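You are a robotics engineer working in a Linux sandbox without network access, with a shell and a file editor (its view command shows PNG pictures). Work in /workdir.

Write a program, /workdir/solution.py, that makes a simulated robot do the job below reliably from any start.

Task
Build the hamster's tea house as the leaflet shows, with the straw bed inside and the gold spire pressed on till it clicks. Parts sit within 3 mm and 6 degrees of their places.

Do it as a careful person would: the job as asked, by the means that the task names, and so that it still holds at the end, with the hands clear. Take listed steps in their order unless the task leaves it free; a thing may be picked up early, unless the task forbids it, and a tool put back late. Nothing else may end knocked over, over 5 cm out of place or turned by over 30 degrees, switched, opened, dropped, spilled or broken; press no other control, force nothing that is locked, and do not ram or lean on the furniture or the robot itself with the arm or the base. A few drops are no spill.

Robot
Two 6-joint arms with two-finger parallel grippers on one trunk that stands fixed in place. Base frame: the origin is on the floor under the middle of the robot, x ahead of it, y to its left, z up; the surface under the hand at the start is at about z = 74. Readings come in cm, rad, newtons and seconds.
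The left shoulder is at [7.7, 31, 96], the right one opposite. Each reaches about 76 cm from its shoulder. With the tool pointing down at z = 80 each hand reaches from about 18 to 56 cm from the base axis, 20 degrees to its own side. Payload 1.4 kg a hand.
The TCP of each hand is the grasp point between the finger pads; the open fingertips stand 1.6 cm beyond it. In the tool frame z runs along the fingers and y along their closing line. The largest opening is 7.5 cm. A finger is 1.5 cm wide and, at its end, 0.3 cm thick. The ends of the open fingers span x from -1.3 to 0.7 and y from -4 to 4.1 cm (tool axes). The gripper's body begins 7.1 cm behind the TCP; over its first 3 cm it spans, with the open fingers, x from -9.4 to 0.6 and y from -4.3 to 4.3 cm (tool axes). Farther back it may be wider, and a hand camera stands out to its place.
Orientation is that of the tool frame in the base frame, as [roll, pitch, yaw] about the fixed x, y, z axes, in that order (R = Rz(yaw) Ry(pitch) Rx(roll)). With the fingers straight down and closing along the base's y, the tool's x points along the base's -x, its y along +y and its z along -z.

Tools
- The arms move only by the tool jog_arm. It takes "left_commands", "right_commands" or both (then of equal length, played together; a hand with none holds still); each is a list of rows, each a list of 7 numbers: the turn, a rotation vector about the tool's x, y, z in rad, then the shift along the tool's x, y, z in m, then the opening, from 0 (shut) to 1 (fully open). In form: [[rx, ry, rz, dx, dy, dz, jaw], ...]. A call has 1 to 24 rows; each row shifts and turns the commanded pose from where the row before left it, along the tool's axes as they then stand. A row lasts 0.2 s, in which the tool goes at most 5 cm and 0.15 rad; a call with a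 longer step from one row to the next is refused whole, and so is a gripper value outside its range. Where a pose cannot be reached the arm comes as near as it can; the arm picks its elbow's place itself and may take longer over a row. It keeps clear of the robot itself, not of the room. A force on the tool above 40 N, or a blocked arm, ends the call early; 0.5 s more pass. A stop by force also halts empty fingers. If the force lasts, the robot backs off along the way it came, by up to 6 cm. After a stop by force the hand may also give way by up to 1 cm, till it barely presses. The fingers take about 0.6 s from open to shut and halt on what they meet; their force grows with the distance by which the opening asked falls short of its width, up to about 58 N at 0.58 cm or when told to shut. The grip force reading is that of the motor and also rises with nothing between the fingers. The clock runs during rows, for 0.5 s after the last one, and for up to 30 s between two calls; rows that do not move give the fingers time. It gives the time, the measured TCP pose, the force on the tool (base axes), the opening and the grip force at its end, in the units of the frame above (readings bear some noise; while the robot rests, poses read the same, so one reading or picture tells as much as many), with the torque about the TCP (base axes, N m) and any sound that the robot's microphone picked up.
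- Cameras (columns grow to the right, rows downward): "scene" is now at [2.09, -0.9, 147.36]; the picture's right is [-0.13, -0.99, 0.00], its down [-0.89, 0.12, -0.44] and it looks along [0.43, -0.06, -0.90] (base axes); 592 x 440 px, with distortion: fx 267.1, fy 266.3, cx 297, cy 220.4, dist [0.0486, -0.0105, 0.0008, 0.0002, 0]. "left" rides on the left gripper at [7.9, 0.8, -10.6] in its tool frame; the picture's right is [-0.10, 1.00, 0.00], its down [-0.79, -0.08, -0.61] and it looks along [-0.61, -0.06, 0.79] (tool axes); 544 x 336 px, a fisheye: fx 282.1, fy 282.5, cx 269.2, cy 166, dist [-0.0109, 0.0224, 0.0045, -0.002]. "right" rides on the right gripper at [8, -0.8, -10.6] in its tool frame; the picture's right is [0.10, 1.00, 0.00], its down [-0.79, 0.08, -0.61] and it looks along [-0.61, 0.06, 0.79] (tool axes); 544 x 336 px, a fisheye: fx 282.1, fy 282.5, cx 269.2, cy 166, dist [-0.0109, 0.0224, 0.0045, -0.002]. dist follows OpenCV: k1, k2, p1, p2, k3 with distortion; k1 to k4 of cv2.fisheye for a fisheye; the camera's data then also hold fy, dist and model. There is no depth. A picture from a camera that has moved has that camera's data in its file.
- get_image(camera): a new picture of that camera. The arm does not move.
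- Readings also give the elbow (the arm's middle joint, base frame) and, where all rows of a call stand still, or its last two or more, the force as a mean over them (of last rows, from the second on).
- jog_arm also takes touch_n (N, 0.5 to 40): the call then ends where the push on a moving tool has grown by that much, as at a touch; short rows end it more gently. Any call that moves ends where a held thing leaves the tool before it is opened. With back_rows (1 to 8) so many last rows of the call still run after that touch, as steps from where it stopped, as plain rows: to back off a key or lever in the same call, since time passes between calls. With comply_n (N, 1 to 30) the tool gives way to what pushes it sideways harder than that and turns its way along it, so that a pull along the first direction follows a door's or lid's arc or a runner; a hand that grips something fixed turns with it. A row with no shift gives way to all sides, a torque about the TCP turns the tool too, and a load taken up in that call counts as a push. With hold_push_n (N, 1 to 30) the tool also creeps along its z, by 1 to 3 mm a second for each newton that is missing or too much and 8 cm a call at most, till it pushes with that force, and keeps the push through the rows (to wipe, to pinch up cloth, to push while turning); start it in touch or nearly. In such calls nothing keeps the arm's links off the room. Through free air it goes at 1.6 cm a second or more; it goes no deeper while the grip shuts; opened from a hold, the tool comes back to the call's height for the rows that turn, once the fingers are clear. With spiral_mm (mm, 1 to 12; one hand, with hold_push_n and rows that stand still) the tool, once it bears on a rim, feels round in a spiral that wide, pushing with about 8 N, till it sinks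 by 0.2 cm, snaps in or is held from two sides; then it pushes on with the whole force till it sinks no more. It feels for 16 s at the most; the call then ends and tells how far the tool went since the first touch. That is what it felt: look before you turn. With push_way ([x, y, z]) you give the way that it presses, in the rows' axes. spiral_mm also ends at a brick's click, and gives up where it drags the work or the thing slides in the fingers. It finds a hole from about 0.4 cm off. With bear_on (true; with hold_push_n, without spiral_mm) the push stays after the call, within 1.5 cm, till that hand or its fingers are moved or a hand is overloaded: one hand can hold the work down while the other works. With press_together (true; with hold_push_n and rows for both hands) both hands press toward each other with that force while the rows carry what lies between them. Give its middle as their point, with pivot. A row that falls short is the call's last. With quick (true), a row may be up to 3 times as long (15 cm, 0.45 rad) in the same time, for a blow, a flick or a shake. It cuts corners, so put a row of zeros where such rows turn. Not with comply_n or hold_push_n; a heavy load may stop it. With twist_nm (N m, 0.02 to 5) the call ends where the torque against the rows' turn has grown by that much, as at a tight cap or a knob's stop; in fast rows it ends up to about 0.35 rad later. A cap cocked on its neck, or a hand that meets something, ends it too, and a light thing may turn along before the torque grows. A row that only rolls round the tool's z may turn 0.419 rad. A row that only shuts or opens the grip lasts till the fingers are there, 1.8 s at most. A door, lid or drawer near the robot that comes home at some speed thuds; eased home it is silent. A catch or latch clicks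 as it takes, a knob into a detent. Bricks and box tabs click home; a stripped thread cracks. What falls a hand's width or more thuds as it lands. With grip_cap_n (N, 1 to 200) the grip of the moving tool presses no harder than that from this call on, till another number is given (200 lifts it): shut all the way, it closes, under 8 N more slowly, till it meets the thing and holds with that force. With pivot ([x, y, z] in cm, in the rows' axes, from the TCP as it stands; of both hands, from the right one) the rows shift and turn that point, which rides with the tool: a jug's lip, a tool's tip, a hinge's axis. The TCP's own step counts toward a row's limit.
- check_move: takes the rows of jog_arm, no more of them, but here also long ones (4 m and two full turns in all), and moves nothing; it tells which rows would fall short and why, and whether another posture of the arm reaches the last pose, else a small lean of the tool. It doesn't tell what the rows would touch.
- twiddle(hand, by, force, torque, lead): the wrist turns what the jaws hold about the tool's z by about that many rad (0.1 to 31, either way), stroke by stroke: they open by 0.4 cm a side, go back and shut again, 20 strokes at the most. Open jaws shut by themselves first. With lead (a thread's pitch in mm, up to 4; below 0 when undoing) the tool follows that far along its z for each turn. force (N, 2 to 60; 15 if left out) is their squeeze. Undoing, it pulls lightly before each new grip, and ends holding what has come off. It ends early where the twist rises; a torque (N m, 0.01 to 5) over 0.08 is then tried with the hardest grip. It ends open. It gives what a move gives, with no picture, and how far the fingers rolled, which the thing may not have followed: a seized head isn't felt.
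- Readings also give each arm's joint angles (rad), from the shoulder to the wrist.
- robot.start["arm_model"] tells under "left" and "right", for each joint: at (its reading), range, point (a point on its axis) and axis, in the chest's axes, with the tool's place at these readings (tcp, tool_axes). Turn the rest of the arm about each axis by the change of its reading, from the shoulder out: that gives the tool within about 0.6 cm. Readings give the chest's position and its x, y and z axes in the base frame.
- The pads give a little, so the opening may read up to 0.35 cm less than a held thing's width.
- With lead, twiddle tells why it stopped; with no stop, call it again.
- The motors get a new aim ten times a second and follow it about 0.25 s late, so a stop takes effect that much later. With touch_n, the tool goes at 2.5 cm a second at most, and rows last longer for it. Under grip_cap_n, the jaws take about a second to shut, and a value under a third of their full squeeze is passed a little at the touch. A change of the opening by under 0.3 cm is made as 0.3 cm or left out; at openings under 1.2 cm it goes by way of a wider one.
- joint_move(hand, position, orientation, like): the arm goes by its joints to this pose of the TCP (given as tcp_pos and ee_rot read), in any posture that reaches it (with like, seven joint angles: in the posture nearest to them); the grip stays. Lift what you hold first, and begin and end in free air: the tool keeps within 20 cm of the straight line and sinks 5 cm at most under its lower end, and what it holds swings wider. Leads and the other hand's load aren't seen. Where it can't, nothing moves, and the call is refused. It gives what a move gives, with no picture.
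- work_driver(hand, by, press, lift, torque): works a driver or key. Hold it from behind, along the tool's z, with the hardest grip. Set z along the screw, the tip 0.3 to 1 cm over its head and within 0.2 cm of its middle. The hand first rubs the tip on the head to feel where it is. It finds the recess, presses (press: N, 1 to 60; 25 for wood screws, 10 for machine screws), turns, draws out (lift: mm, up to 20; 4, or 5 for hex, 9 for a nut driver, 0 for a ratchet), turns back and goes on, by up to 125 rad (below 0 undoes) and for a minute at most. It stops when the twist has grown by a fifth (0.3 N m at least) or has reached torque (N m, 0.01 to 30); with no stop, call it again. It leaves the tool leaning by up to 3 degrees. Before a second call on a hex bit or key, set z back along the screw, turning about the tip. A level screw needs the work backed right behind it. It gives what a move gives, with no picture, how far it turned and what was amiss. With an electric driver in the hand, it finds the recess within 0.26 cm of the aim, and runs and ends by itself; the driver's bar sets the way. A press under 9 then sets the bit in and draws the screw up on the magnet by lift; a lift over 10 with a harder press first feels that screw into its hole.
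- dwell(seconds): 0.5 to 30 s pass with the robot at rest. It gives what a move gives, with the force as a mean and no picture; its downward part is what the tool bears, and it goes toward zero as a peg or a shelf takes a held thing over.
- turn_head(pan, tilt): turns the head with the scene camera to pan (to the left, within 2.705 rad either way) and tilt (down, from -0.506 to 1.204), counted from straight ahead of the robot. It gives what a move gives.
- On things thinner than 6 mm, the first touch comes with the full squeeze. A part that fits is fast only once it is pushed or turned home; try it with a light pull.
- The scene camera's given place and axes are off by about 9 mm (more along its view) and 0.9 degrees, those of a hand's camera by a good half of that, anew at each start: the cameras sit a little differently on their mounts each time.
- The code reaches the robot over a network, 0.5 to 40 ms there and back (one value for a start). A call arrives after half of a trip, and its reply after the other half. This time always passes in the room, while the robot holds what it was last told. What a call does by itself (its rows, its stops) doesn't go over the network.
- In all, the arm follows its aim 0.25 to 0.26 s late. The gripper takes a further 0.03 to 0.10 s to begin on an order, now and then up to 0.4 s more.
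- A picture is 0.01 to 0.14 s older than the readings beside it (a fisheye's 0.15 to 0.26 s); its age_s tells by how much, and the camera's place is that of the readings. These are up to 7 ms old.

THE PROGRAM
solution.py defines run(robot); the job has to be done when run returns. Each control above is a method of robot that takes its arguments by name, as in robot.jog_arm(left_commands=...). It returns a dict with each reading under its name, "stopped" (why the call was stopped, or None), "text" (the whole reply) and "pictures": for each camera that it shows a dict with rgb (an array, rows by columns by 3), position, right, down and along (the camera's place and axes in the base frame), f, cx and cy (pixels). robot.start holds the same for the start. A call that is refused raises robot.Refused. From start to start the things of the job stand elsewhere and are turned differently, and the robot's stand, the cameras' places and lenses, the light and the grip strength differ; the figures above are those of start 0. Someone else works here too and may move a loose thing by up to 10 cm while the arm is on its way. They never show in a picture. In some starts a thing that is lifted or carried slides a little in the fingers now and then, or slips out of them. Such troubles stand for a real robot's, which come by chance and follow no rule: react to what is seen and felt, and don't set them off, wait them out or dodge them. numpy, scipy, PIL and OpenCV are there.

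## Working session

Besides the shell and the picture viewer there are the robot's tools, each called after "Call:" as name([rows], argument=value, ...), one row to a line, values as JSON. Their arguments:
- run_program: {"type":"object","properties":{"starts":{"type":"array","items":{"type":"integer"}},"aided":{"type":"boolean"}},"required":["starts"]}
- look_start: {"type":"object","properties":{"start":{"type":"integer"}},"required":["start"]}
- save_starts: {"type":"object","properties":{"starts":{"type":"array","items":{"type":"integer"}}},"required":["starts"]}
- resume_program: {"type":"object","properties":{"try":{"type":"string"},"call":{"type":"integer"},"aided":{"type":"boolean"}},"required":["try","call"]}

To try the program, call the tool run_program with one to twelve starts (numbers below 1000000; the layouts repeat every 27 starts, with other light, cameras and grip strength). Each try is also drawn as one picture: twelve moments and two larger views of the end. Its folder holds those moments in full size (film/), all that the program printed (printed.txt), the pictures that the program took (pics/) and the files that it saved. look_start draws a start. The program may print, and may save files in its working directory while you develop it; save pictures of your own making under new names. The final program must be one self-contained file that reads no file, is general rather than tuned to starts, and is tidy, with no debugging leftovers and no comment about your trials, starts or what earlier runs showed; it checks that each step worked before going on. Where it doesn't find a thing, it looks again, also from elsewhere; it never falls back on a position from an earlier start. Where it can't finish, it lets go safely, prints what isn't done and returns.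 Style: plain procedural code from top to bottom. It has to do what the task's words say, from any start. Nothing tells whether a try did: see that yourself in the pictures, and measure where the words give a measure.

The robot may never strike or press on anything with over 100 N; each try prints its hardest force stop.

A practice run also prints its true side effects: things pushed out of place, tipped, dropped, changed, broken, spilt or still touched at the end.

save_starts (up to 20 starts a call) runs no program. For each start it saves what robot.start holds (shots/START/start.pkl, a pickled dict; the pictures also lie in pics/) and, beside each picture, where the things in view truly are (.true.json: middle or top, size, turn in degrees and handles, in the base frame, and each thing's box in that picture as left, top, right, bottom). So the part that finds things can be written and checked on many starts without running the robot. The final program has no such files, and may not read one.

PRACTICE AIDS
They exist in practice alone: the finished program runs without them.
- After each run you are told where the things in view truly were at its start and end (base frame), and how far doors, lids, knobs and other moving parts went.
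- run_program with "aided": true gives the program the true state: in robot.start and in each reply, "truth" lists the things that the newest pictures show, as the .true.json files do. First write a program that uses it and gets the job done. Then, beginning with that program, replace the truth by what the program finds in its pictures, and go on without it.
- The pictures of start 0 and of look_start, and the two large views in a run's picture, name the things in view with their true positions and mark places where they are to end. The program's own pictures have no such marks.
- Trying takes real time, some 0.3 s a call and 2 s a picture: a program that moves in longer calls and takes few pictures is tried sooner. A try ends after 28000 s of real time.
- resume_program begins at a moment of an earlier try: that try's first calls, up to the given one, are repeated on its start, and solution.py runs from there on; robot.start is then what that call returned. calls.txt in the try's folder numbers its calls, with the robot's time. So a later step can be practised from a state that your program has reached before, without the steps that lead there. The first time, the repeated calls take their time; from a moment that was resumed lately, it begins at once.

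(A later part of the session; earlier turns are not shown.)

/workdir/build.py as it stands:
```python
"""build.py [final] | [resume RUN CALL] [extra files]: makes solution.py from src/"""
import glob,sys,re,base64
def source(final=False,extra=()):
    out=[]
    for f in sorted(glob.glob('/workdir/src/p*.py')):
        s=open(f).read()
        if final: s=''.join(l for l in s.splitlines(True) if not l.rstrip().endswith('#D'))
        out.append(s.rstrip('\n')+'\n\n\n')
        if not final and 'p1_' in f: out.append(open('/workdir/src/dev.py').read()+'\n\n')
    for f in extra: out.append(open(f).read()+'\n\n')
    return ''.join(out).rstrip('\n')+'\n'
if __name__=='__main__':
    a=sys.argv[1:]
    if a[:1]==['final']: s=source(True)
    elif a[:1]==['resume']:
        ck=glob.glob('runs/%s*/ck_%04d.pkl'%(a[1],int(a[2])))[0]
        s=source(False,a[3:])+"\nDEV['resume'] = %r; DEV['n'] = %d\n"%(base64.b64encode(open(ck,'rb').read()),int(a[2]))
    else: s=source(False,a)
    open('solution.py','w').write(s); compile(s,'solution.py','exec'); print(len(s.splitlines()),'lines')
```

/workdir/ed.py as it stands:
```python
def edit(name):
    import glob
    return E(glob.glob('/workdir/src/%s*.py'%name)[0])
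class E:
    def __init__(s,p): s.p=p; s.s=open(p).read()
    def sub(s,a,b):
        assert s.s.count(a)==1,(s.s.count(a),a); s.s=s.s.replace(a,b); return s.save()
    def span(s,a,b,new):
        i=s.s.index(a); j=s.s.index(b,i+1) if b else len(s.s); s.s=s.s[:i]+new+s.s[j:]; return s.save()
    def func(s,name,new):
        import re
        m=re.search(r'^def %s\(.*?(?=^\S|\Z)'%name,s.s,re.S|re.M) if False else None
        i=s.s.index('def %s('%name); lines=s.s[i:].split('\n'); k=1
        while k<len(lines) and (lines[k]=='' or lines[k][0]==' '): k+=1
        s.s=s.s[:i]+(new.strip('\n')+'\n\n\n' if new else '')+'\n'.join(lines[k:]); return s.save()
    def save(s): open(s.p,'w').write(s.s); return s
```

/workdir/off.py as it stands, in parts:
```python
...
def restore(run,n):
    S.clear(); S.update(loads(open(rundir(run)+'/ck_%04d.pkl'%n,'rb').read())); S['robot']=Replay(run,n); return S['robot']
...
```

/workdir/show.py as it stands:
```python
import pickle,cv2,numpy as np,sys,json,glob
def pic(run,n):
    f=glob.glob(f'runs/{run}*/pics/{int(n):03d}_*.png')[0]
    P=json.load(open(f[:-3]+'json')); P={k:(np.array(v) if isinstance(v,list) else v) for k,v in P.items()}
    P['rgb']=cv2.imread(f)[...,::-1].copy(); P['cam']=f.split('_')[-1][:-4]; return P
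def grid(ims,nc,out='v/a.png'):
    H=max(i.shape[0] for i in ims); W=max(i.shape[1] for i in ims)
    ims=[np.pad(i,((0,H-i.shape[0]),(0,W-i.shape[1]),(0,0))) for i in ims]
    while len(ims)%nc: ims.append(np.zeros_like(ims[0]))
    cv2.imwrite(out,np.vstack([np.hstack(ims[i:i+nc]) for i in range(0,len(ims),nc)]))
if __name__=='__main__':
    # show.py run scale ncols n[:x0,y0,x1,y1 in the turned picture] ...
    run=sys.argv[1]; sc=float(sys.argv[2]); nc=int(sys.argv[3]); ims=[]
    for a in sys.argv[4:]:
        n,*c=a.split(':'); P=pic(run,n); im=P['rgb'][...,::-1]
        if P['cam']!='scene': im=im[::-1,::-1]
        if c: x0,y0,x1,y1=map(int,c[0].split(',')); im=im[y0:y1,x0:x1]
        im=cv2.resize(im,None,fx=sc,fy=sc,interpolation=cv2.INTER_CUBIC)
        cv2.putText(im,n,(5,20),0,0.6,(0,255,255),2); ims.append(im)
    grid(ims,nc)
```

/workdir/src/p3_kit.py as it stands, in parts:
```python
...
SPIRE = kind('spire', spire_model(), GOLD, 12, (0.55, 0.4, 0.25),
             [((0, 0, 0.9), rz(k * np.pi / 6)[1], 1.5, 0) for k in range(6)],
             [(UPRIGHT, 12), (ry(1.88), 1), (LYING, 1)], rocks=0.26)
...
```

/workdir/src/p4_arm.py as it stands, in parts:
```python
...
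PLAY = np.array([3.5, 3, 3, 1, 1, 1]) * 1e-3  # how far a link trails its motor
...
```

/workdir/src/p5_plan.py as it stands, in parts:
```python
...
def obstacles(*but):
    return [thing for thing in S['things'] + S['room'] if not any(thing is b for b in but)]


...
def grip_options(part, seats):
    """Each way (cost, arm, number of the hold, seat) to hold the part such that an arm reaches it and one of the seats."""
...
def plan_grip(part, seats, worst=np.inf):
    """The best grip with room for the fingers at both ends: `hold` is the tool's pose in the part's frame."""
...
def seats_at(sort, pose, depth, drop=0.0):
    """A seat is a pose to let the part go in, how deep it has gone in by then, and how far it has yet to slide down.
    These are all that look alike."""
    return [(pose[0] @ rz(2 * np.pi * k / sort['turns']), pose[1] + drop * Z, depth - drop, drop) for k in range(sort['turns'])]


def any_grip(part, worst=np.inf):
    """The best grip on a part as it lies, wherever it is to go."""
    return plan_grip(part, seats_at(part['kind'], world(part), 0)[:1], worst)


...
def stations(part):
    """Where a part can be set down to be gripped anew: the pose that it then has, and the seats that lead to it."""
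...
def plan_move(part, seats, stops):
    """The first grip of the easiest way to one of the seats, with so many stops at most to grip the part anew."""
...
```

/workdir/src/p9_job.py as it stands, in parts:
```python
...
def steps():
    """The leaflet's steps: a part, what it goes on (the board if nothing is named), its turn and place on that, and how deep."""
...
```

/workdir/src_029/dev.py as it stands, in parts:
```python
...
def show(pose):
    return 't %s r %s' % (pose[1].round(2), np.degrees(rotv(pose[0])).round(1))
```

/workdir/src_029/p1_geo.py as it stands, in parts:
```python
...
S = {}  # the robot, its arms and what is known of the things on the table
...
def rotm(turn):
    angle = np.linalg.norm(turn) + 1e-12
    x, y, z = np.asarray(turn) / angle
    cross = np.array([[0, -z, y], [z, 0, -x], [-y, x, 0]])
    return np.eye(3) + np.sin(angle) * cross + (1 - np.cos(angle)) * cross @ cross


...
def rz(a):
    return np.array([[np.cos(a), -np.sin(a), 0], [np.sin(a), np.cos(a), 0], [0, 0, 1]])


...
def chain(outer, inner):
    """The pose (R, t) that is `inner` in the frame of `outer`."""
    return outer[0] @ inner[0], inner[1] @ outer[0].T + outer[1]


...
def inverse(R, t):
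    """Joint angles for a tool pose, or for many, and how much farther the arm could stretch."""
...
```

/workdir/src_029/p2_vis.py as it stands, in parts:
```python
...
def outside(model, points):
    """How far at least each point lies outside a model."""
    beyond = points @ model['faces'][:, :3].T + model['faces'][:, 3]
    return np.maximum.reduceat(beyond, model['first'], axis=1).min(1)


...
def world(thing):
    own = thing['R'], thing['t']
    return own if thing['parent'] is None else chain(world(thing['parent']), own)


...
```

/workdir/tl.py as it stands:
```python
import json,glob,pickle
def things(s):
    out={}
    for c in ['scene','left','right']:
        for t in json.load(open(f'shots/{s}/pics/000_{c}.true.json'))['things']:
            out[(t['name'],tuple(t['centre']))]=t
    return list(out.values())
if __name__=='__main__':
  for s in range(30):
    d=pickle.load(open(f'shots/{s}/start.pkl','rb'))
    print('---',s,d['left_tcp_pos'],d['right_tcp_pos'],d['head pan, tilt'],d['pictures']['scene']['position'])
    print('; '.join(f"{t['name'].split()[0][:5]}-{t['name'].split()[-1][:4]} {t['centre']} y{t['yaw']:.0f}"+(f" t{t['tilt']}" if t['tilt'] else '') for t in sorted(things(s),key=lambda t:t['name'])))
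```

```bash
cd /workdir && cat an9.py an10.py | cut -c1-220; grep -n "arm\['q'\]\|arm\['motor'\]" src/*.py | wc -l
```

```text
from lab import *
import pickle
from scipy.optimize import least_squares
V=pickle.load(open('V.pkl','rb')); F=np.array([37.3,-4,75.7])
D={'left':[],'right':[]}
for n,(R,t,hR,ht) in V.items():
    if n==132: continue
    P=pic('007',n); h=P['cam']; Rm,tm=mount(h); Rr=Rot.from_matrix(np.array([P['right'],P['down'],P['along']]).T).as_matrix()@Rm.T
    q=ik(h,P['position']-Rr@tm,Rr)[0]; D[h].append((q,R,t+F,hR,ht))
def lever(h,q):
    s,e,w4,w,p,R,P=links(h,q); y=P[:,1]; g=np.array([0,0,-1.]); c=w+R@[0,0,7]
    return np.array([np.cross(.5*(w4-s)+.25*(e-s)+.5*(c-s),g)@y/50,np.cross(.5*(w4-e)+.5*(c-e),g)@y/25,np.cross(c-w4,g)@y/14,np.cross(c-w,g)@P[:,0]/7])
for h in D:
  hR=Rot.from_matrix([d[3] for d in D[h]]).mean().as_matrix(); ht=np.mean([d[4] for d in D[h]],0)
  for name,sd in dict(q=[.04]*6+[.01]*3+[1e-5]*6+[1e-5]*4,qtool=[.04]*6+[.01]*3+[.01]*3+[.3]*3+[1e-5]*4,qsag=[.04]*6+[.01]*3+[1e-5]*6+[.02]*4,qtoolsag=[.04]*6+[.01]*3+[.01]*3+[.3]*3+[.02]*4,all=[.04]*6+[1]*3+[.01]*3+[.3]
    sd=np.array(sd)
    def res(f,data):
        out=[]
        for q,R,t,_,_ in data:
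            p,Rt=fk(h,q+f[:6]+np.r_[0,lever(h,q)*f[15:19],0]); p=p+f[6:9]+Rt@f[12:15]; Rt=Rt@rotm(f[9:12])
            out.append(np.r_[(t+R@ht-p)/.15,rotv(R@hR@Rt.T)/.005])
        return np.concatenate(out)
    x=least_squares(lambda u:np.r_[res(u*sd,D[h]),u],np.zeros(19)).x*sd; r=res(x,D[h]).reshape(-1,6)
    print(h,name,'cm',(r[:,:3].std(0)*.15).round(2),'deg',(r[:,3:].std(0)*.005*57.3).round(2),'\n   ',(x[:6]*1e3).round(0),x[6:9].round(2),(x[9:12]*1e3).round(0),x[12:15].round(2),(x[15:]*1e3).round(0))
from an8 import *
def bp(v,px,z): d=rays_of(v,np.array(px,float)); return (v['t']+d*(z-v['t'][2])/d[2]).round(1)
st=pickle.load(open('shots/0/start.pkl','rb')); P=st['pictures']['scene']; P['cam']='scene'; v=mkview(P,(0,0)); v['t']=v['t']+[0,0,75.7]
for z in (84,87,90): print(z,[bp(v,p,z) for p in ((85,305),(300,285),(515,375),(143,350),(437,305))])
v=mkview(P,(37.3,-4))
print('table',[bp(v,p,-1.7) for p in ((462,75),(487,200),(115,95),(70,300))])
# leaflet corners
for p in ((190,172),(322,165)): print('leaf foot',bp(v,p,-1.7))
for z in (20,24,28): print(z,[bp(v,p,z) for p in ((165,72),(319,56))])
def tri(A):
    M=np.zeros((3,3));b=np.zeros(3)
    for v,px in A:
        d=rays_of(v,np.array(px,float)); Q=np.eye(3)-np.outer(d,d); M+=Q; b+=Q@v['t']
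    return np.linalg.solve(M,b).round(1)
ims=[]
for s in (20,26,2):
    st=pickle.load(open(f'shots/{s}/start.pkl','rb')); P=st['pictures']['scene']; P['cam']='scene'; v=mkview(P,floor_of(s)); im=cv2.resize(P['rgb'][...,::-1],None,fx=1.1,fy=1.1)
    for y in (-60,-65,-70):
        for x in np.arange(-20,50,2.): cv2.circle(im,tuple((project(v,np.array([x,y,-1.7]))*1.1).astype(int).tolist()),1,(255,0,0))
    for y in np.arange(-60,60,2.): cv2.circle(im,tuple((project(v,np.array([-19,y,-1.7]))*1.1).astype(int).tolist()),1,(255,0,0))
    ims.append(im)
for n in (43,):
    P=pic('009_start0',n); v=mkview(P,(37.3,-4)); im=P['rgb'][...,::-1].copy()
    for x,z,c in ((16,55,(0,0,255)),(12-37.3,88-75.7,(0,255,255))):
        for y in np.arange(-10,90,2.): cv2.circle(im,tuple((project(v,np.array([x,y,z]))).astype(int).tolist()),1,c)
    for p in ((543-463,335-62),(543-370,335-95),(543-460,335-168)): d=rays_of(v,np.array(p,float)); print('cab',v['t'].round(1),d.round(2))
    ims.append(cv2.resize(im[::-1,::-1],None,fx=1.19,fy=1.19))
grid(ims,3)
24
```

```bash
cd /workdir && cat > e1.py <<'EOF'
from ed import edit
import re
p4=edit('p4')
p4.sub("PLAY = np.array([3.5, 3, 3, 1, 1, 1]) * 1e-3  # how far a link trails its motor\n","")
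p4.sub("q=q, motor=q, ","q=q, ")
p4.sub('''        arm['motor'] = inverse(R, t - arm['foot'])[0]
        arm['q'] = np.clip(arm['q'], arm['motor'] - PLAY, arm['motor'] + PLAY)
''','''        arm['q'] = inverse(R, t - arm['foot'])[0]
''')
p4.sub("np.where(way == 0, arm['motor'], arm['q'] + step + arm['push'])","arm['q'] + step + arm['push']")
p4.sub('''    before, way = arm['motor'], np.sign(step)
    step = np.abs(arm['q'] + step + way * PLAY - before) * np.abs(way)
    step *= 0.014 / max(step.max(), 0.014)
''','''    before, way = arm['q'], np.sign(step)
    step = np.abs(step) * 0.014 / max(np.abs(step).max(), 0.014)
''')
for n in ('p4','p8'):
    e=edit(n); e.s=e.s.replace("arm['motor']","arm['q']"); e.save()
EOF
python3 e1.py; grep -n "motor" src/*.py; cat > pf.py <<'EOF'
from off import *
import cProfile,pstats
restore('029_start25',978)
for a in S['arms']: a['barred']=[]
part=S['parts']['spire'][0]
print(show(world(part)))
part['R'],part['t']=rotm(np.radians([-85.7,57,85.7])),np.array([-6.09,-11.22,0.73])
_,base,yaw,at,depth=steps()[-1]
seats=seats_at(SPIRE,chain(world(base),(rz(yaw),np.array(at,float))),depth)
t=time.time(); g=any_grip(part); print('any',g and (g['arm']['name'],g['cost'],g['opening'],show(chain(world(part),g['hold']))),time.time()-t)
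pr=cProfile.Profile(); pr.enable(); t=time.time()
p=plan_move(part,seats,2); pr.disable()
print(p and (p['arm']['name'],p['cost'],show(p['seat'])),time.time()-t)
pstats.Stats(pr).sort_stats('cumtime').print_stats(14)
EOF
grep "hemmed\|find spire" runs/029_start25/log.txt | head -5; timeout 570 python3 pf.py 2>&1 | cut -c1-150
```

```text
[10] find spire 0.00 t [  0.   0. -50.] r [0. 0. 0.]
[25] find spire 0.00 t [  0.   0. -50.] r [0. 0. 0.]
[30] find spire 0.72 t [ -6.27 -11.18   1.06] r [-103.3   64.8   75.5]
[36] find spire 0.77 t [ -6.46 -10.93   1.06] r [-100.1   67.9   73.2]
[36] hemmed in spire False
t [ -6.46 -10.93   1.06] r [-100.1   67.9   73.2]
any ('right', np.float64(1.9262638939939833), np.float64(3.7), 't [ -6.31 -10.7    1.99] r [ -92.5 -139.1  -12.1]') 1.1448965072631836
None 296.31168842315674
         81520386 function calls (81520252 primitive calls) in 296.311 seconds

   Ordered by: cumulative time
   List reduced from 142 to 14 due to restriction <14>

   ncalls  tottime  percall  cumtime  percall filename:lineno(function)
    135/1    0.113    0.001  296.311  296.311 sol:1237(plan_move)
      475    0.633    0.001  248.661    0.523 sol:1126(plan_grip)
    37404    0.794    0.000  241.056    0.006 sol:1087(finger_room)
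   301035   52.703    0.000  175.615    0.001 sol:933(clearance)
  8416843   97.938    0.000   97.938    0.000 {method 'reduce' of 'numpy.ufunc' objects}
  3465516    1.206    0.000   89.577    0.000 {method 'max' of 'numpy.ndarray' objects}
   439728    7.337    0.000   49.353    0.000 sol:725(joints_for)
     4759    2.064    0.000   45.451    0.010 sol:1107(grip_options)
   168160    5.988    0.000   42.244    0.000 sol:923(hand_points)
   145056    3.299    0.000   42.111    0.000 sol:1077(strain)
    84080    0.444    0.000   40.754    0.000 sol:960(room_at)
   402846    7.455    0.000   29.128    0.000 sol:214(outside)
   439728   18.885    0.000   22.482    0.000 sol:86(inverse)
```

```bash
cd /workdir && sed -n 1,125p src/p2_vis.py
```

```text
# ---------------------------------------------------------------- solids and rays

ANY, GREEN, WOOD, RED, DARK, GREY, GOLD, STRAW, BROWN, MOSS, WHITE, HAND = range(12)


def box(x0, x1, y0, y1, z0, z1):
    return np.array([[x, y, z] for x in (x0, x1) for y in (y0, y1) for z in (z0, z1)], float)


def stack(*levels, at=(0, 0)):
    """Corners of a solid with rectangular sections (half x, half y, z)."""
    return np.array([[at[0] + i * a, at[1] + j * b, z] for a, b, z in levels for i in (-1, 1) for j in (-1, 1)], float)


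def lathe(*levels, at=(0, 0), n=16):
    """Corners of a solid with round sections (radius, z)."""
    turn = (np.arange(n) + 0.5) * 2 * np.pi / n
    return np.array([[at[0] + r * np.cos(a), at[1] + r * np.sin(a), z] for r, z in levels for a in turn])


def shape(pieces):
    """Planes and edges of convex pieces (corners, colour); a colour may be given per axis."""
    planes, colours, edges, sides, first = [], [], [], [], 0
    for corners, colour in pieces:
        hull = ConvexHull(corners)
        eq = hull.equations
        face = np.argmax(np.abs(eq[:, None] - eq[None]).max(2) < 1e-4, axis=1)
        own = eq[np.unique(face)]
        planes.append(own)
        colours.append(np.broadcast_to(colour, 3)[np.abs(own[:, :3]).argmax(1)])
        for i, near in enumerate(hull.neighbors):
            for k, j in enumerate(near):
                if face[i] < face[j]:
                    edges.append(np.delete(hull.simplices[i], k) + first)
                    sides.append([eq[i, :3], eq[j, :3]])
        first += len(corners)
    return dict(points=np.vstack([corners for corners, _ in pieces]), edges=np.array(edges), sides=np.array(sides),
                planes=planes, colours=colours, faces=np.vstack(planes), first=np.cumsum([0] + [len(p) for p in planes[:-1]]),
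                lo=np.array([c.min(0) for c, _ in pieces]), hi=np.array([c.max(0) for c, _ in pieces]))


def outside(model, points):
    """How far at least each point lies outside a model."""
    beyond = points @ model['faces'][:, :3].T + model['faces'][:, 3]
    return np.maximum.reduceat(beyond, model['first'], axis=1).min(1)


def skin(model, spacing):
    """Points spread over a model's edges and faces."""
    points = [np.linspace(a, b, int(np.linalg.norm(b - a) / spacing) + 2) for a, b in model['points'][model['edges']]]
    for lo, hi, planes in zip(model['lo'], model['hi'], model['planes']):
        grid = np.meshgrid(*[np.linspace(a, b, int((b - a) / spacing) + 2) for a, b in zip(lo, hi)])
        grid = np.stack(grid, -1).reshape(-1, 3)
        depth = (grid @ planes[:, :3].T + planes[:, 3]).max(1)
        points.append(grid[(depth < 1e-6) & (depth > -0.7 * spacing)])
    points = np.vstack(points)
    return points[np.unique(np.round(points / (0.6 * spacing)), axis=0, return_index=True)[1]]


def node(R=None, t=(0, 0, 0), model=None, parent=None):
    """A thing or a camera with its pose, in the board's frame or in its parent's."""
    return dict(R=np.eye(3) if R is None else np.array(R), t=np.array(t, float), model=model, parent=parent)


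def world(thing):
    own = thing['R'], thing['t']
    return own if thing['parent'] is None else chain(world(thing['parent']), own)


def attach(thing, parent):
    """Makes a thing ride on another, or on none, without moving it."""
    thing['R'], thing['t'] = world(thing) if parent is None else chain(undo(world(parent)), world(thing))
    thing['parent'] = parent


def slab(eye, rays, lo, hi):
    """Which rays pass through which boxes."""
    with np.errstate(divide='ignore', invalid='ignore'):
        a, b = (lo - eye)[None] / rays[:, None], (hi - eye)[None] / rays[:, None]
    return np.maximum(np.minimum(a, b).max(2), 0) <= np.maximum(a, b).min(2)


def cast(things, eye, rays):
    """Distance, colour, normal and thing's number of what each ray meets first."""
    far, colour = np.full(len(rays), 1e3), np.zeros(len(rays), int)
    normal, which = np.zeros((len(rays), 3)), np.full(len(rays), -1)
    for number, thing in enumerate(things):
        R, t = world(thing)
        m, e, d = thing['model'], (eye - t) @ R, rays @ R
        near = np.flatnonzero(slab(e, d, m['lo'].min(0)[None], m['hi'].max(0)[None])[:, 0])
        through = slab(e, d[near], m['lo'], m['hi'])
        for k in np.flatnonzero(through.any(0)):
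            i, planes = near[through[:, k]], m['planes'][k]
            slope = d[i] @ planes[:, :3].T + 1e-12
            reach = -(planes[:, :3] @ e + planes[:, 3]) / slope
            enter = np.where(slope < 0, reach, -1e9)
            face, dist = enter.argmax(1), enter.max(1)
            hit = (dist > 0) & (dist <= np.where(slope > 0, reach, 1e9).min(1)) & (dist < far[i])
            i, face = i[hit], face[hit]
            far[i], colour[i], which[i] = dist[hit], m['colours'][k][face], number
            normal[i] = planes[face, :3] @ R.T
    return far, colour, normal, which


# ---------------------------------------------------------------- cameras and colours

def bend(lens, angle):
    """Picture radius, in focal lengths, of a ray at this angle from the camera's axis."""
    k = lens['dist']
    if lens['model'] == 'fisheye':
        return angle * (1 + k[0] * angle ** 2 + k[1] * angle ** 4 + k[2] * angle ** 6 + k[3] * angle ** 8)
    r = np.tan(np.minimum(angle, 1.1))
    return r * (1 + k[0] * r ** 2 + k[1] * r ** 4)


def project(view, points):
    R, t = world(view)
    local, lens = (points - t) @ R, view['lens']
    r = np.hypot(local[..., 0], local[..., 1]) + 1e-9
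    scale = bend(lens, np.minimum(np.arctan2(r, local[..., 2]), 1.5)) / r
    return local[..., :2] * scale[..., None] * [lens['f'], lens['fy']] + [lens['cx'], lens['cy']]


def rays_of(view, pixels):
    lens = view['lens']
```

```bash
cd /workdir && cat > e1.py <<'EOF'
from ed import edit
p5=edit('p5')
p5.sub('''        R, t = world(thing)
        model, local = thing['model'], (points - t) @ R
        near = np.maximum(model['lo'].min(0) - local, local - model['hi'].max(0)).max(1) < radii + gaps
        if near.any():
            gaps[near] = np.minimum(gaps[near], outside(model, local[near]) - radii[near])
''','''        (R, t), model = world(thing), thing['model']
        local = R.T @ points.T - (t @ R)[:, None]
        near = np.maximum(model['lo'].min(0)[:, None] - local, local - model['hi'].max(0)[:, None]).max(0) < radii + gaps
        if near.any():
            gaps[near] = np.minimum(gaps[near], outside(model, local.T[near]) - radii[near])
''')
p5.sub('''def plan_grip(part, seats, worst=np.inf):
    """The best grip with room for the fingers at both ends: `hold` is the tool's pose in the part's frame."""
    sort, best, around, known = part['kind'], None, obstacles(part, part.get('for')), {}
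''','''def plan_grip(part, seats, worst, known):
    """The best grip with room for the fingers at both ends: `hold` is the tool's pose in the part's frame.
    The room that has been worked out for holds of the part as it lies is kept in `known`."""
    sort, best, around = part['kind'], None, obstacles(part, part.get('for'))
''')
p5.sub("world(part), 0)[:1], worst)","world(part), 0)[:1], worst, {})")
p5.func('plan_move','''
def plan_move(part, seats, stops):
    """The first grip of the easiest way to one of the seats, with so many stops at most to grip the part anew.
    For the last stop, places where the part stands upright are tried first."""
    known, ways = {}, []
    best = plan_grip(part, seats, np.inf, known) if stops == 0 else plan_move(part, seats, stops - 1)
    if stops == 0 or (not any_grip(part) if best is None else best['cost'] < 6 or stops > 1):
        return best
    for pose, leading in stations(part):
        there = dict(part, R=pose[0], t=pose[1], failures=[], **{'for': part.get('for', part)})
        first, second = grip_options(part, leading), grip_options(there, seats)
        if first and (second or stops > 1):
            ways.append(((pose[0][2, 2] > 0.9) == (stops > 1), first[0][0] + (second[0][0] if second else 0), there, leading))
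    for _, least, there, leading in sorted(ways, key=lambda way: way[:2])[:24]:
        worst = np.inf if best is None else best['cost'] - 3
        first = plan_grip(part, leading, worst, known) if least < worst else None
        second = first and plan_move(there, seats, stops - 1)
        if second and first['cost'] + second['cost'] < worst:
            best = dict(first, cost=first['cost'] + second['cost'] + 3)
            if stops > 1:
                break
    return best
''')
EOF
python3 e1.py; grep -n "plan_grip(" src/*.py;  timeout 570 python3 pf.py 2>&1 | cut -c1-150
```

```text
src/p5_plan.py:216:def plan_grip(part, seats, worst, known):
src/p5_plan.py:245:    return plan_grip(part, seats_at(part['kind'], world(part), 0)[:1], worst, {})
src/p5_plan.py:332:    best = plan_grip(part, seats, np.inf, known) if stops == 0 else plan_move(part, seats, stops - 1)
src/p5_plan.py:342:        first = plan_grip(part, leading, worst, known) if least < worst else None
t [ -6.46 -10.93   1.06] r [-100.1   67.9   73.2]
any ('right', np.float64(1.9262638939939833), np.float64(3.7), 't [ -6.31 -10.7    1.99] r [ -92.5 -139.1  -12.1]') 0.5920934677124023
None 109.91728734970093
         41495651 function calls (41495465 primitive calls) in 109.916 seconds

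   Ordered by: cumulative time
   List reduced from 142 to 14 due to restriction <14>

   ncalls  tottime  percall  cumtime  percall filename:lineno(function)
    187/1    0.086    0.000  109.916  109.916 sol:1238(plan_move)
      595    0.440    0.001   63.500    0.107 sol:1126(plan_grip)
    15469    0.269    0.000   55.237    0.004 sol:1087(finger_room)
     4879    2.021    0.000   45.600    0.009 sol:1107(grip_options)
   359188    6.485    0.000   42.763    0.000 sol:725(joints_for)
   148656    3.309    0.000   42.370    0.000 sol:1077(strain)
   121129   12.557    0.000   30.022    0.000 sol:933(clearance)
   359188   16.606    0.000   19.392    0.000 sol:86(inverse)
    67958    2.252    0.000   16.097    0.000 sol:923(hand_points)
    33979    0.158    0.000   13.570    0.000 sol:960(room_at)
   888271   11.838    0.000   12.671    0.000 sol:711(bending)
   176865    2.957    0.000   12.212    0.000 sol:214(outside)
  3603520   10.355    0.000   10.355    0.000 {method 'reduce' of 'numpy.ufunc' objects}
       17    0.027    0.002    8.429    0.496 sol:1214(stations)
```

```bash
cd /workdir && cat > pf2.py <<'EOF'
from off import *
restore('029_start25',978)
for a in S['arms']: a['barred']=[]
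part=S['parts']['spire'][0]
part['R'],part['t']=rotm(np.radians([-85.7,57,85.7])),np.array([-6.09,-11.22,0.73])
_,base,yaw,at,depth=steps()[-1]
seats=seats_at(SPIRE,chain(world(base),(rz(yaw),np.array(at,float))),depth)
print([(t['kind']['name'],t['t'].round(1)) for t in S['things'][2:] if not t['built']])
known={}
for pose,leading in stations(part):
    if pose[0][2,2]<0.9: continue
    there=dict(part,R=pose[0],t=pose[1],failures=[],**{'for':part})
    a=plan_grip(part,leading,np.inf,known); b=plan_grip(there,seats,np.inf,{})
    print(pose[1],len(grip_options(part,leading)),a and (a['arm']['name'],round(a['cost'],1)),len(grip_options(there,seats)),b and (b['arm']['name'],round(b['cost'],1)))
EOF
python3 pf2.py
```

```text
[('spire', array([ -6.1, -11.2,   0.7]))]
[ -8. -16.   0.] 510 None 384 ('left', np.float64(-0.3))
[ -8. -12.   0.] 569 None 405 ('left', np.float64(-0.2))
[-8. 12.  0.] 833 None 438 ('left', np.float64(-0.1))
[-8. 16.  0.] 802 None 442 ('left', np.float64(-0.3))
[ -4. -16.   0.] 474 None 368 ('left', np.float64(-0.3))
[ -4. -12.   0.] 526 None 394 ('left', np.float64(1.1))
[-4. 12.  0.] 668 None 428 ('left', np.float64(0.6))
[-4. 16.  0.] 699 None 426 ('left', np.float64(-0.3))
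[-12. -16.   0.] 602 None 406 ('left', np.float64(-0.3))
[  0. -16.   0.] 441 None 320 ('left', np.float64(-0.1))
[ -4. -20.   0.] 408 None 313 ('left', np.float64(-0.1))
[ 4. 16.  0.] 483 None 392 ('left', np.float64(-0.3))
[-12.  20.   0.] 870 None 436 ('left', np.float64(0.1))
[ 8. 12.  0.] 332 None 366 ('left', np.float64(1.1))
```

```bash
cd /workdir && cat > pf2.py <<'EOF'
from off import *
restore('029_start25',978)
for a in S['arms']: a['barred']=[]
part=S['parts']['spire'][0]
part['R'],part['t']=rotm(np.radians([-85.7,57,85.7])),np.array([-6.09,-11.22,0.73])
_,base,yaw,at,depth=steps()[-1]
seats=seats_at(SPIRE,chain(world(base),(rz(yaw),np.array(at,float))),depth)
known={}; n=0
for pose,leading in stations(part):
    if pose[0][2,2]>0.9: continue
    n+=1
    if n>24: break
    there=dict(part,R=pose[0],t=pose[1],failures=[],**{'for':part})
    f=grip_options(part,leading); s=grip_options(there,seats)
    a=plan_grip(part,leading,np.inf,known); t=time.time(); b=plan_move(there,seats,1)
    print(pose[1].round(1),pose[0][:,2].round(1),round(f[0][0],1),s and round(s[0][0],1),a and (a['arm']['name'],round(a['cost'],1)),b and (b['arm']['name'],round(b['cost'],1),show(b['seat'])),round(time.time()-t,1),flush=True)
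EOF
timeout 570 python3 pf2.py
```

```text
[ -9.5 -16.    1.1] [ 1.   0.  -0.3] -0.1 [] ('right', np.float64(5.0)) None 5.6
[ -9.1 -17.1   1.1] [ 0.7  0.7 -0.3] -0.1 7.2 ('left', np.float64(2.0)) None 5.4
[ -8.  -17.5   1.1] [ 0.   1.  -0.3] -0.2 6.3 ('left', np.float64(1.9)) None 5.7
[ -6.9 -17.1   1.1] [-0.7  0.7 -0.3] -0.2 6.6 ('right', np.float64(1.5)) None 10.0
[ -6.5 -16.    1.1] [-1.   0.  -0.3] -0.1 6.4 ('right', np.float64(1.4)) None 8.0
[ -6.9 -14.9   1.1] [-0.7 -0.7 -0.3] -0.0 7.5 None ('left', np.float64(10.2), 't [ -8.36 -16.21   0.19] r [-3.9 14.6 29.8]') 7.1
[ -8.  -14.5   1.1] [-0.  -1.  -0.3] 0.0 7.6 None None 5.2
[ -9.1 -14.9   1.1] [ 0.7 -0.7 -0.3] -0.0 7.4 ('right', np.float64(1.5)) None 6.8
[ -9.5 -12.    1.1] [ 1.   0.  -0.3] -0.1 [] ('right', np.float64(6.0)) None 5.9
[ -9.1 -13.1   1.1] [ 0.7  0.7 -0.3] -0.1 7.4 ('left', np.float64(4.7)) None 4.8
[ -8.  -13.5   1.1] [ 0.   1.  -0.3] -0.2 7.0 ('left', np.float64(1.9)) None 5.1
[ -6.9 -13.1   1.1] [-0.7  0.7 -0.3] -0.2 7.4 ('right', np.float64(2.5)) None 11.6
[ -6.5 -12.    1.1] [-1.   0.  -0.3] -0.1 6.4 ('right', np.float64(5.1)) None 9.7
[ -6.9 -10.9   1.1] [-0.7 -0.7 -0.3] -0.0 7.4 None ('left', np.float64(10.2), 't [ -8.36 -16.21   0.19] r [-3.9 14.6 29.8]') 6.4
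[ -8.  -10.5   1.1] [-0.  -1.  -0.3] 0.0 [] None None 5.1
[ -9.1 -10.9   1.1] [ 0.7 -0.7 -0.3] 0.0 7.4 ('right', np.float64(2.3)) None 8.8
[-9.5 12.   1.1] [ 1.   0.  -0.3] 0.3 [] None None 4.3
[-9.1 10.9  1.1] [ 0.7  0.7 -0.3] 2.0 [] ('left', np.float64(4.7)) None 6.2
[-8.  10.5  1.1] [ 0.   1.  -0.3] -0.1 6.6 None None 5.7
[-6.9 10.9  1.1] [-0.7  0.7 -0.3] -0.0 13.3 None None 5.8
[-6.5 12.   1.1] [-1.   0.  -0.3] -0.0 [] ('left', np.float64(5.3)) None 6.1
[-6.9 13.1  1.1] [-0.7 -0.7 -0.3] 0.0 7.2 ('left', np.float64(3.1)) ('left', np.float64(14.0), 't [ -8.36 -16.21   0.19] r [-3.9 14.6 29.8]') 7.5
[-8.  13.5  1.1] [-0.  -1.  -0.3] -0.0 7.3 ('left', np.float64(2.0)) None 4.6
[-9.1 13.1  1.1] [ 0.7 -0.7 -0.3] 0.6 8.9 None None 3.6
```

```bash
cd /workdir && cat tl.py | head -30; cat > sp.py <<'EOF'
from tl import things
import glob
for s in sorted(int(d.split('/')[1]) for d in glob.glob('shots/*')):
    for t in things(s):
        if 'spire' in t['name']: print(s,s%27,t['centre'],t['yaw'],t.get('tilt'),t.get('size'))
EOF
python3 sp.py | head -60; for s in 14 15 16 17 20 23 25 26 62 90; do echo == $s; grep "find spire\|plan \|gap \|===== step 14\|TROUBLE" runs/029_start$s/log.txt | awk '/step 14/{f=1} f' | cut -c1-170 | head -12; done
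```

```text
import json,glob,pickle
def things(s):
    out={}
    for c in ['scene','left','right']:
        for t in json.load(open(f'shots/{s}/pics/000_{c}.true.json'))['things']:
            out[(t['name'],tuple(t['centre']))]=t
    return list(out.values())
if __name__=='__main__':
  for s in range(30):
    d=pickle.load(open(f'shots/{s}/start.pkl','rb'))
    print('---',s,d['left_tcp_pos'],d['right_tcp_pos'],d['head pan, tilt'],d['pictures']['scene']['position'])
    print('; '.join(f"{t['name'].split()[0][:5]}-{t['name'].split()[-1][:4]} {t['centre']} y{t['yaw']:.0f}"+(f" t{t['tilt']}" if t['tilt'] else '') for t in sorted(things(s),key=lambda t:t['name'])))
0 0 [51.9, -37.3, 76.4] -98.0 90 [1.5, 1.5, 3.2]
1 1 [29.8, -29.6, 76.4] 2.0 90 [1.5, 1.5, 3.2]
2 2 [40.7, -1.1, 76.4] -2.0 90 [1.5, 1.5, 3.2]
3 3 [49.8, -31.5, 76.4] -72.0 90 [1.5, 1.5, 3.2]
4 4 [52.7, -29.3, 74.6] 98.0 108 [1.5, 1.5, 3.2]
5 5 [32.7, -36.0, 74.7] -80.0 90 [1.5, 1.5, 3.2]
6 6 [53.8, -33.6, 74.6] -144.0 108 [1.5, 1.5, 3.2]
7 7 [47.4, -31.6, 76.4] -23.0 90 [1.5, 1.5, 3.2]
8 8 [61.2, -40.0, 74.6] -153.0 108 [1.5, 1.5, 3.2]
9 9 [34.2, -18.8, 76.4] 11.0 90 [1.5, 1.5, 3.2]
10 10 [26.1, -1.6, 74.7] -85.0 90 [1.5, 1.5, 3.2]
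11 11 [33.3, -5.2, 76.4] 0.0 90 [1.5, 1.5, 3.2]
12 12 [39.0, -21.2, 76.4] -18.0 90 [1.5, 1.5, 3.2]
13 13 [62.5, 4.5, 76.4] 69.0 90 [1.5, 1.5, 3.2]
14 14 [39.6, -14.9, 76.4] -45.0 90 [1.5, 1.5, 3.2]
15 15 [35.8, -29.1, 76.4] -54.0 90 [1.5, 1.5, 3.2]
16 16 [47.4, -32.5, 76.4] -105.0 90 [1.5, 1.5, 3.2]
17 17 [33.6, 3.9, 76.4] 63.0 90 [1.5, 1.5, 3.2]
18 18 [54.6, -4.7, 76.4] 19.0 90 [1.5, 1.5, 3.2]
19 19 [31.5, -9.8, 74.6] -6.0 108 [1.5, 1.5, 3.2]
20 20 [54.7, -25.2, 76.4] 160.0 90 [1.5, 1.5, 3.2]
21 21 [46.4, -32.4, 76.4] 146.0 90 [1.5, 1.5, 3.2]
22 22 [27.9, -39.6, 76.4] 45.0 90 [1.5, 1.5, 3.2]
23 23 [36.6, 7.5, 76.4] 4.0 90 [1.5, 1.5, 3.2]
24 24 [34.5, -37.1, 76.4] -2.0 90 [1.5, 1.5, 3.2]
25 25 [35.4, 1.3, 76.4] 111.0 90 [1.5, 1.5, 3.2]
26 26 [41.0, -28.4, 76.4] -52.0 90 [1.5, 1.5, 3.2]
27 0 [51.9, -37.3, 76.4] -98.0 90 [1.5, 1.5, 3.2]
28 1 [29.8, -29.6, 76.4] 2.0 90 [1.5, 1.5, 3.2]
29 2 [40.7, -1.1, 76.4] -2.0 90 [1.5, 1.5, 3.2]
30 3 [49.8, -31.5, 76.4] -72.0 90 [1.5, 1.5, 3.2]
31 4 [52.7, -29.3, 74.6] 98.0 108 [1.5, 1.5, 3.2]
32 5 [32.7, -36.0, 74.7] -80.0 90 [1.5, 1.5, 3.2]
33 6 [53.8, -33.6, 74.6] -144.0 108 [1.5, 1.5, 3.2]
34 7 [47.4, -31.6, 76.4] -23.0 90 [1.5, 1.5, 3.2]
35 8 [61.2, -40.0, 74.6] -153.0 108 [1.5, 1.5, 3.2]
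36 9 [34.2, -18.8, 76.4] 11.0 90 [1.5, 1.5, 3.2]
37 10 [26.1, -1.6, 74.7] -86.0 90 [1.5, 1.5, 3.2]
38 11 [33.3, -5.2, 76.4] 0.0 90 [1.5, 1.5, 3.2]
39 12 [39.0, -21.2, 76.4] -18.0 90 [1.5, 1.5, 3.2]
== 14
[1135] ===== step 14 spire robot t 1394.60 real 1906.18 cpu 190.21
[1141] find spire 0.78 t [ -8.88 -26.99   0.73] r [-35.6  84.7  35.6]
[1141] plan right 7.55 open 3.70 lean 14.86 t [ -8.02 -26.1    1.99] r [  64.3 -153.1    8.4] to t [-12.36 -15.79   0.19] r [  3.9  14.6 -29.8] (0, 0)
[1159] gap 1.38 force 31.00
[1192] find spire 0.94 t [-12.25 -15.85  -0.02] r [  0.1   0.  -29.3]
[1192] plan left 0.19 open 3.70 lean 22.38 t [-12.47 -15.48   1.94] r [ 79.1 138.9 -15.6] to t [ 1.61  0.01 15.91] r [-0.1 -0.  -0.2] (0.9, 0)
[1199] find spire 0.90 t [-12.37 -15.73  -0.01] r [  0.4   0.2 -30.5]
[1206] gap 1.40 force 28.40
== 15
[1166] ===== step 14 spire robot t 1402.90 real 1963.33 cpu 177.96
[1171] find spire 0.80 t [-10.2  -24.1    0.73] r [ 106.5   34.8 -106.5]
[1171] plan right 15.40 open 3.70 lean 45.00 t [-11.67 -25.18   1.65] r [-42.4 129.5  17.5] to t [ -7.64 -16.21   0.19] r [-19.5   5.2 148.9] (0, 0)
[1185] gap 1.40 force 31.90
[1207] find spire 0.82 t [ -7.65 -16.22   0.  ] r [ -0.3   0.1 149.5]
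[1207] plan right 0.25 open 3.70 lean 22.60 t [ -8.04 -16.44   1.97] r [-40.3 152.7   7.8] to t [ 1.63  0.08 15.94] r [ -0.1   0.2 149.7] (0.9, 0)
[1212] find spire 0.95 t [ -7.66 -16.24  -0.01] r [ -0.7  -0.1 149.6]
[1218] gap 1.36 force 31.30
== 16
[937] ===== step 14 spire robot t 1163.90 real 1580.58 cpu 155.17
[942] find spire 0.75 t [  0.96 -37.32   1.06] r [ 94.7  72.6 -69.2]
[942] plan right 9.02 open 3.70 lean 40.21 t [  0.52 -38.96   1.78] r [-118.8  -91.1  -43.5] to t [-8.36 15.79  0.19] r [-3.9 14.6 29.8] (0, 0)
[952] find spire 0.79 t [  0.65 -37.39   1.03] r [ 88.3  75.5 -66.6]
[952] plan right 8.75 open 3.70 lean 38.46 t [  0.39 -39.04   1.8 ] r [-114.1  -97.6  -39.8] to t [-8.36 15.79  0.19] r [-3.9 14.6 29.8] (0, 0)
[962] find spire 0.76 t [  0.72 -37.4    1.02] r [ 88.8  76.7 -71.9]
[962] plan right 10.40 open 2.70 lean 30.59 t [  0.47 -38.91   1.9 ] r [-121.1  -97.   -29.1] to t [-12.36 -15.79   0.19] r [  3.9  14.6 -29.8] (0, 0)
[972] find spire 0.80 t [  0.76 -37.36   1.02] r [ 89.1  76.4 -72.2]
[972] plan right 10.38 open 2.70 lean 30.56 t [  0.5  -38.87   1.91] r [-121.5  -96.6  -29.2] to t [-12.36 -15.79   0.19] r [  3.9  14.6 -29.8] (0, 0)
[982] find spire 0.79 t [  1.09 -37.44   0.86] r [ 94.3  62.8 -84.1]
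[982] plan right 8.91 open 3.70 lean 23.61 t [  0.54 -38.73   1.92] r [-138.1  -86.5  -26.3] to t [-12.36 -15.79   0.19] r [  3.9  14.6 -29.8] (0, 0)
[992] find spire 0.80 t [  1.19 -37.45   0.79] r [ 94.7  58.3 -89.9]
== 17
[1019] ===== step 14 spire robot t 1225.60 real 1681.52 cpu 153.04
[1024] find spire 0.79 t [-12.58  -3.06   1.05] r [-118.1   48.2   86.6]
[1024] plan right 9.08 open 3.70 lean 32.51 t [-13.7   -1.97   1.88] r [150.1 -61.2  43.8] to t [-12.36  19.79   0.19] r [-3.9 14.6 29.8] (0, 0)
[1035] find spire 0.83 t [-12.53  -2.97   1.03] r [-118.4   47.4   87.5]
[1035] plan right 9.22 open 3.70 lean 39.66 t [-13.76  -1.8    1.76] r [145.7 -58.1  52.5] to t [-8.36 15.79  0.19] r [-3.9 14.6 29.8] (0, 0)
[1046] find spire 0.67 t [-12.7   -3.13   1.06] r [-112.9   54.9   82.4]
[1046] plan right 9.07 open 3.70 lean 32.78 t [-13.67  -1.9    1.88] r [144.2 -70.   42.4] to t [ -8.36 -15.79   0.19] r [  3.9  14.6 -29.8] (0, 0)
[1056] find spire 0.74 t [-12.28  -2.91   0.74] r [-111.3   28.3  111.3]
[1056] plan right 7.15 open 3.70 lean 22.52 t [-13.51  -2.24   1.94] r [166.1 -42.2  33.1] to t [-8.36 15.79  0.19] r [-3.9 14.6 29.8] (0, 0)
[1069] gap 1.38 force 32.20
[1087] find spire 0.85 t [-8.37 15.91 -0.02] r [-0.4 -0.  28.6]
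[1087] plan left 0.33 open 3.70 lean 22.87 t [-8.58 16.31  1.94] r [ 81.4 137.2 -16.6] to t [ 1.6   0.11 15.91] r [-0.1 -0.2 60.1] (0.9, 0)
== 20
[1130] ===== step 14 spire robot t 1407.80 real 1914.91 cpu 175.98
[1135] find spire 0.67 t [  8.85 -16.76   0.73] r [-118.    18.   117.9]
[1135] plan right 7.36 open 3.70 lean 45.04 t [  7.11 -16.22   1.65] r [ 20.4 133.7  -8.5] to t [ -7.64 -16.21   0.19] r [-19.5   5.2 148.9] (0, 0)
[1146] gap 1.39 force 31.10
[1162] find spire 0.77 t [ -7.68 -15.87   0.  ] r [ -0.2   0.  150.3]
[1162] plan right 0.17 open 3.70 lean 15.15 t [ -7.98 -15.87   2.01] r [ -0.5 164.9  -0. ] to t [ 1.62  0.01 15.94] r [  0.    0.2 179.8] (0.9, 0)
[1167] find spire 0.90 t [ -7.68 -15.87  -0.01] r [ -0.5   0.1 152.1]
[1180] gap 1.40 force 30.10
== 23
[1148] ===== step 14 spire robot t 1416.50 real 2012.07 cpu 187.42
[1153] find spire 0.57 t [-12.42  -3.89   1.05] r [-17.9 106.5  13.1]
[1153] plan left 13.31 open 3.70 lean 27.40 t [-12.18  -3.81   1.94] r [-25.3 150.8   6.2] to t [ -9.08 -14.92   1.06] r [ 42.  101.4 -30.7] (0.0, 0.0)
[1159] find spire 0.78 t [-12.6  -11.12   1.06] r [ -1.  107.7   0.8]
[1165] find spire 0.78 t [-12.66 -11.23   1.05] r [ -0.6 107.7   0.4]
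[1165] plan left 13.21 open 3.70 lean 27.32 t [-12.4  -11.23   1.93] r [ -0.8 152.7   0.2] to t [ -9.08 -14.92   1.06] r [ 42.  101.4 -30.7] (0.0, 0.0)
[1185] gap 1.39 force 30.50
[1210] find spire 0.87 t [ -9.01 -14.95   1.24] r [ 40.3 101.8 -31. ]
[1217] find spire 0.69 t [ -9.12 -15.34   1.23] r [ 42.2 101.3 -32.4]
[1217] plan right 8.75 open 3.70 lean 24.99 t [ -8.17 -16.3    2.01] r [ -61.3 -143.6  -12.2] to t [-12.36 -15.79   0.19] r [  3.9  14.6 -29.8] (0, 0)
[1228] gap 1.39 force 30.80
[1249] find spire 0.93 t [-11.93 -15.99  -0.02] r [  0.1   0.  -28.2]
== 25
[978] ===== step 14 spire robot t 1223.10 real 1695.24 cpu 152.43
[984] find spire 0.67 t [ -6.09 -11.22   0.73] r [-85.7  57.   85.7]
[984] plan left 2.23 open 1.10 lean 11.46 t [ -6.22 -10.9    2.68] r [ -94.3 -141.7   -9.5] to t [ -6.09 -11.22   0.73] r [-85.7  57.   85.7] ()
[1041] find spire 0.86 t [ -6.26 -11.19   0.71] r [-81.2  60.7  81.4]
[1048] find spire 0.69 t [ -6.21 -11.16   0.71] r [-81.7  60.4  81.8]
[1048] plan left 2.20 open 1.10 lean 11.46 t [ -6.31 -10.83   2.65] r [-101.2 -137.2  -10.2] to t [ -6.21 -11.16   0.71] r [-81.7  60.4  81.8] ()
[1113] find spire 0.82 t [ -6.71 -10.58   0.66] r [-86.9  55.8  87.6]
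[1120] find spire 0.72 t [ -6.63 -10.52   0.66] r [-88.   54.9  88.6]
[1120] plan right 0.06 open 0.70 lean 0.00 t [-6.92 -9.94  2.79] r [-153.    94.8    0. ] to t [ -6.63 -10.52   0.66] r [-88.   54.9  88.6] ()
[1128] find spire 0.57 t [-7.06 -9.88  0.66] r [-86.5  56.2  87.2]
[1133] find spire 0.71 t [ -6.63 -10.5    0.66] r [-87.1  55.7  87.8]
[1133] plan right 0.06 open 0.70 lean 0.00 t [-6.91 -9.91  2.79] r [-152.    96.4    0. ] to t [ -6.63 -10.5    0.66] r [-87.1  55.7  87.8] ()
== 26
[1078] ===== step 14 spire robot t 1318.20 real 1838.63 cpu 158.96
[1083] find spire 0.78 t [-12.5  -34.13   1.05] r [ 29.7 104.3 -21.6]
[1083] plan right 11.80 open 3.70 lean 17.46 t [-11.43 -34.79   2.02] r [ -44.5 -156.9   -7. ] to t [-12.36 -15.79   0.19] r [  3.9  14.6 -29.8] (0, 0)
[1093] find spire 0.72 t [-12.39 -34.02   1.  ] r [ 29.8 104.1 -21.8]
[1093] plan right 11.95 open 3.70 lean 17.22 t [-11.34 -34.68   1.97] r [ -44.8 -157.1   -6.9] to t [-12.36 -15.79   0.19] r [  3.9  14.6 -29.8] (0, 0)
[1103] find spire 0.61 t [-12.28 -33.86   0.94] r [ 32.1 103.3 -23.8]
[1103] plan right 12.66 open 3.70 lean 16.95 t [-11.25 -34.56   1.93] r [ -48.6 -156.3   -7.2] to t [-12.36 -15.79   0.19] r [  3.9  14.6 -29.8] (0, 0)
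[1113] find spire 0.72 t [-12.4  -34.01   0.93] r [ 28.7 103.9 -21.4]
[1113] plan right 12.16 open 3.70 lean 16.79 t [-11.34 -34.64   1.92] r [ -43.6 -157.8   -6.3] to t [-12.36 -15.79   0.19] r [  3.9  14.6 -29.8] (0, 0)
[1123] find spire 0.67 t [-12.35 -33.95   0.89] r [ 27.5 103.6 -20.9]
[1123] plan right 12.26 open 3.70 lean 16.34 t [-11.29 -34.56   1.89] r [ -42.3 -158.5   -5.8] to t [-12.36 -15.79   0.19] r [  3.9  14.6 -29.8] (0, 0)
[1133] find spire 0.65 t [-12.17 -33.63   0.85] r [ 35.4 101.3 -27.3]
== 62
[1093] ===== step 14 spire robot t 1376.90 real 1868.05 cpu 178.10
[1099] find spire 0.81 t [ 19.29 -38.04  -0.64] r [-93.6  73.5  68.4]
[1099] plan right 18.61 open 3.70 lean 17.69 t [ 19.   -36.82   0.33] r [ 132.  -103.6   20.5] to t [-6.92 10.92  1.06] r [-117.9   48.8   86.1] (0.0, 0.0)
[1118] gap 1.39 force 30.00
[1138] find spire 0.88 t [-6.87 10.82  1.01] r [-118.5   48.6   86.3]
[1146] find spire 0.65 t [-6.93 10.82  1.01] r [-117.7   49.4   85.9]
[1146] plan right 17.21 open 3.70 lean 17.87 t [-7.81 11.71  1.97] r [157.9 -66.   24.7] to t [-6.92 10.92  1.06] r [-117.9   48.8   86.1] (0.0, 0.0)
[1163] gap 1.39 force 29.50
[1179] find spire 0.93 t [-6.84 11.04  1.04] r [-119.2   47.8   86.5]
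[1187] find spire 0.67 t [-6.96 11.01  1.04] r [-117.2   50.3   85.1]
[1187] plan right 15.44 open 3.70 lean 10.60 t [-7.69 11.79  1.89] r [161.  -69.   14.9] to t [ -9.52 -16.     1.06] r [  0.  107.7   0. ] (0.0, 0.0)
[1202] gap 1.39 force 29.70
== 90
[1239] ===== step 14 spire robot t 1533.80 real 2112.95 cpu 179.18
[1244] find spire 0.68 t [-14.19 -10.41   1.05] r [-33.9 103.4  24.9]
[1244] plan right 16.27 open 3.70 lean 19.99 t [-13.86 -10.17   2.01] r [-50.2 152.8   8.9] to t [ -9.52 -16.     1.06] r [  0.  107.7   0. ] (0.0, 0.0)
[1249] find spire 0.87 t [-14.77  -9.62   0.73] r [-1.3 90.   1.3]
[1254] find spire 0.68 t [-14.76  -9.8    0.73] r [-2.4 90.   2.5]
[1254] plan right 15.22 open 3.70 lean 14.96 t [-14.16  -9.76   1.84] r [ -4.5 165.    0.6] to t [ -9.52 -16.     1.06] r [  0.  107.7   0. ] (0.0, 0.0)
[1268] gap 1.36 force 33.50
[1294] find spire 0.91 t [ -9.57 -15.82   1.06] r [ -1.7 108.2   0.7]
[1299] find spire 0.82 t [ -9.57 -15.89   1.06] r [ -2.5 108.2   1.2]
[1299] plan right 11.07 open 3.70 lean 33.27 t [ -8.   -15.82   1.87] r [   2.9 -146.7    1.4] to t [-8.41 16.    0.19] r [ 0.  14.9  0. ] (0, 0)
[1318] gap 1.40 force 33.30
[1334] find spire 0.93 t [-8.47 15.98 -0.02] r [-0.   0.1 -2.7]
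```

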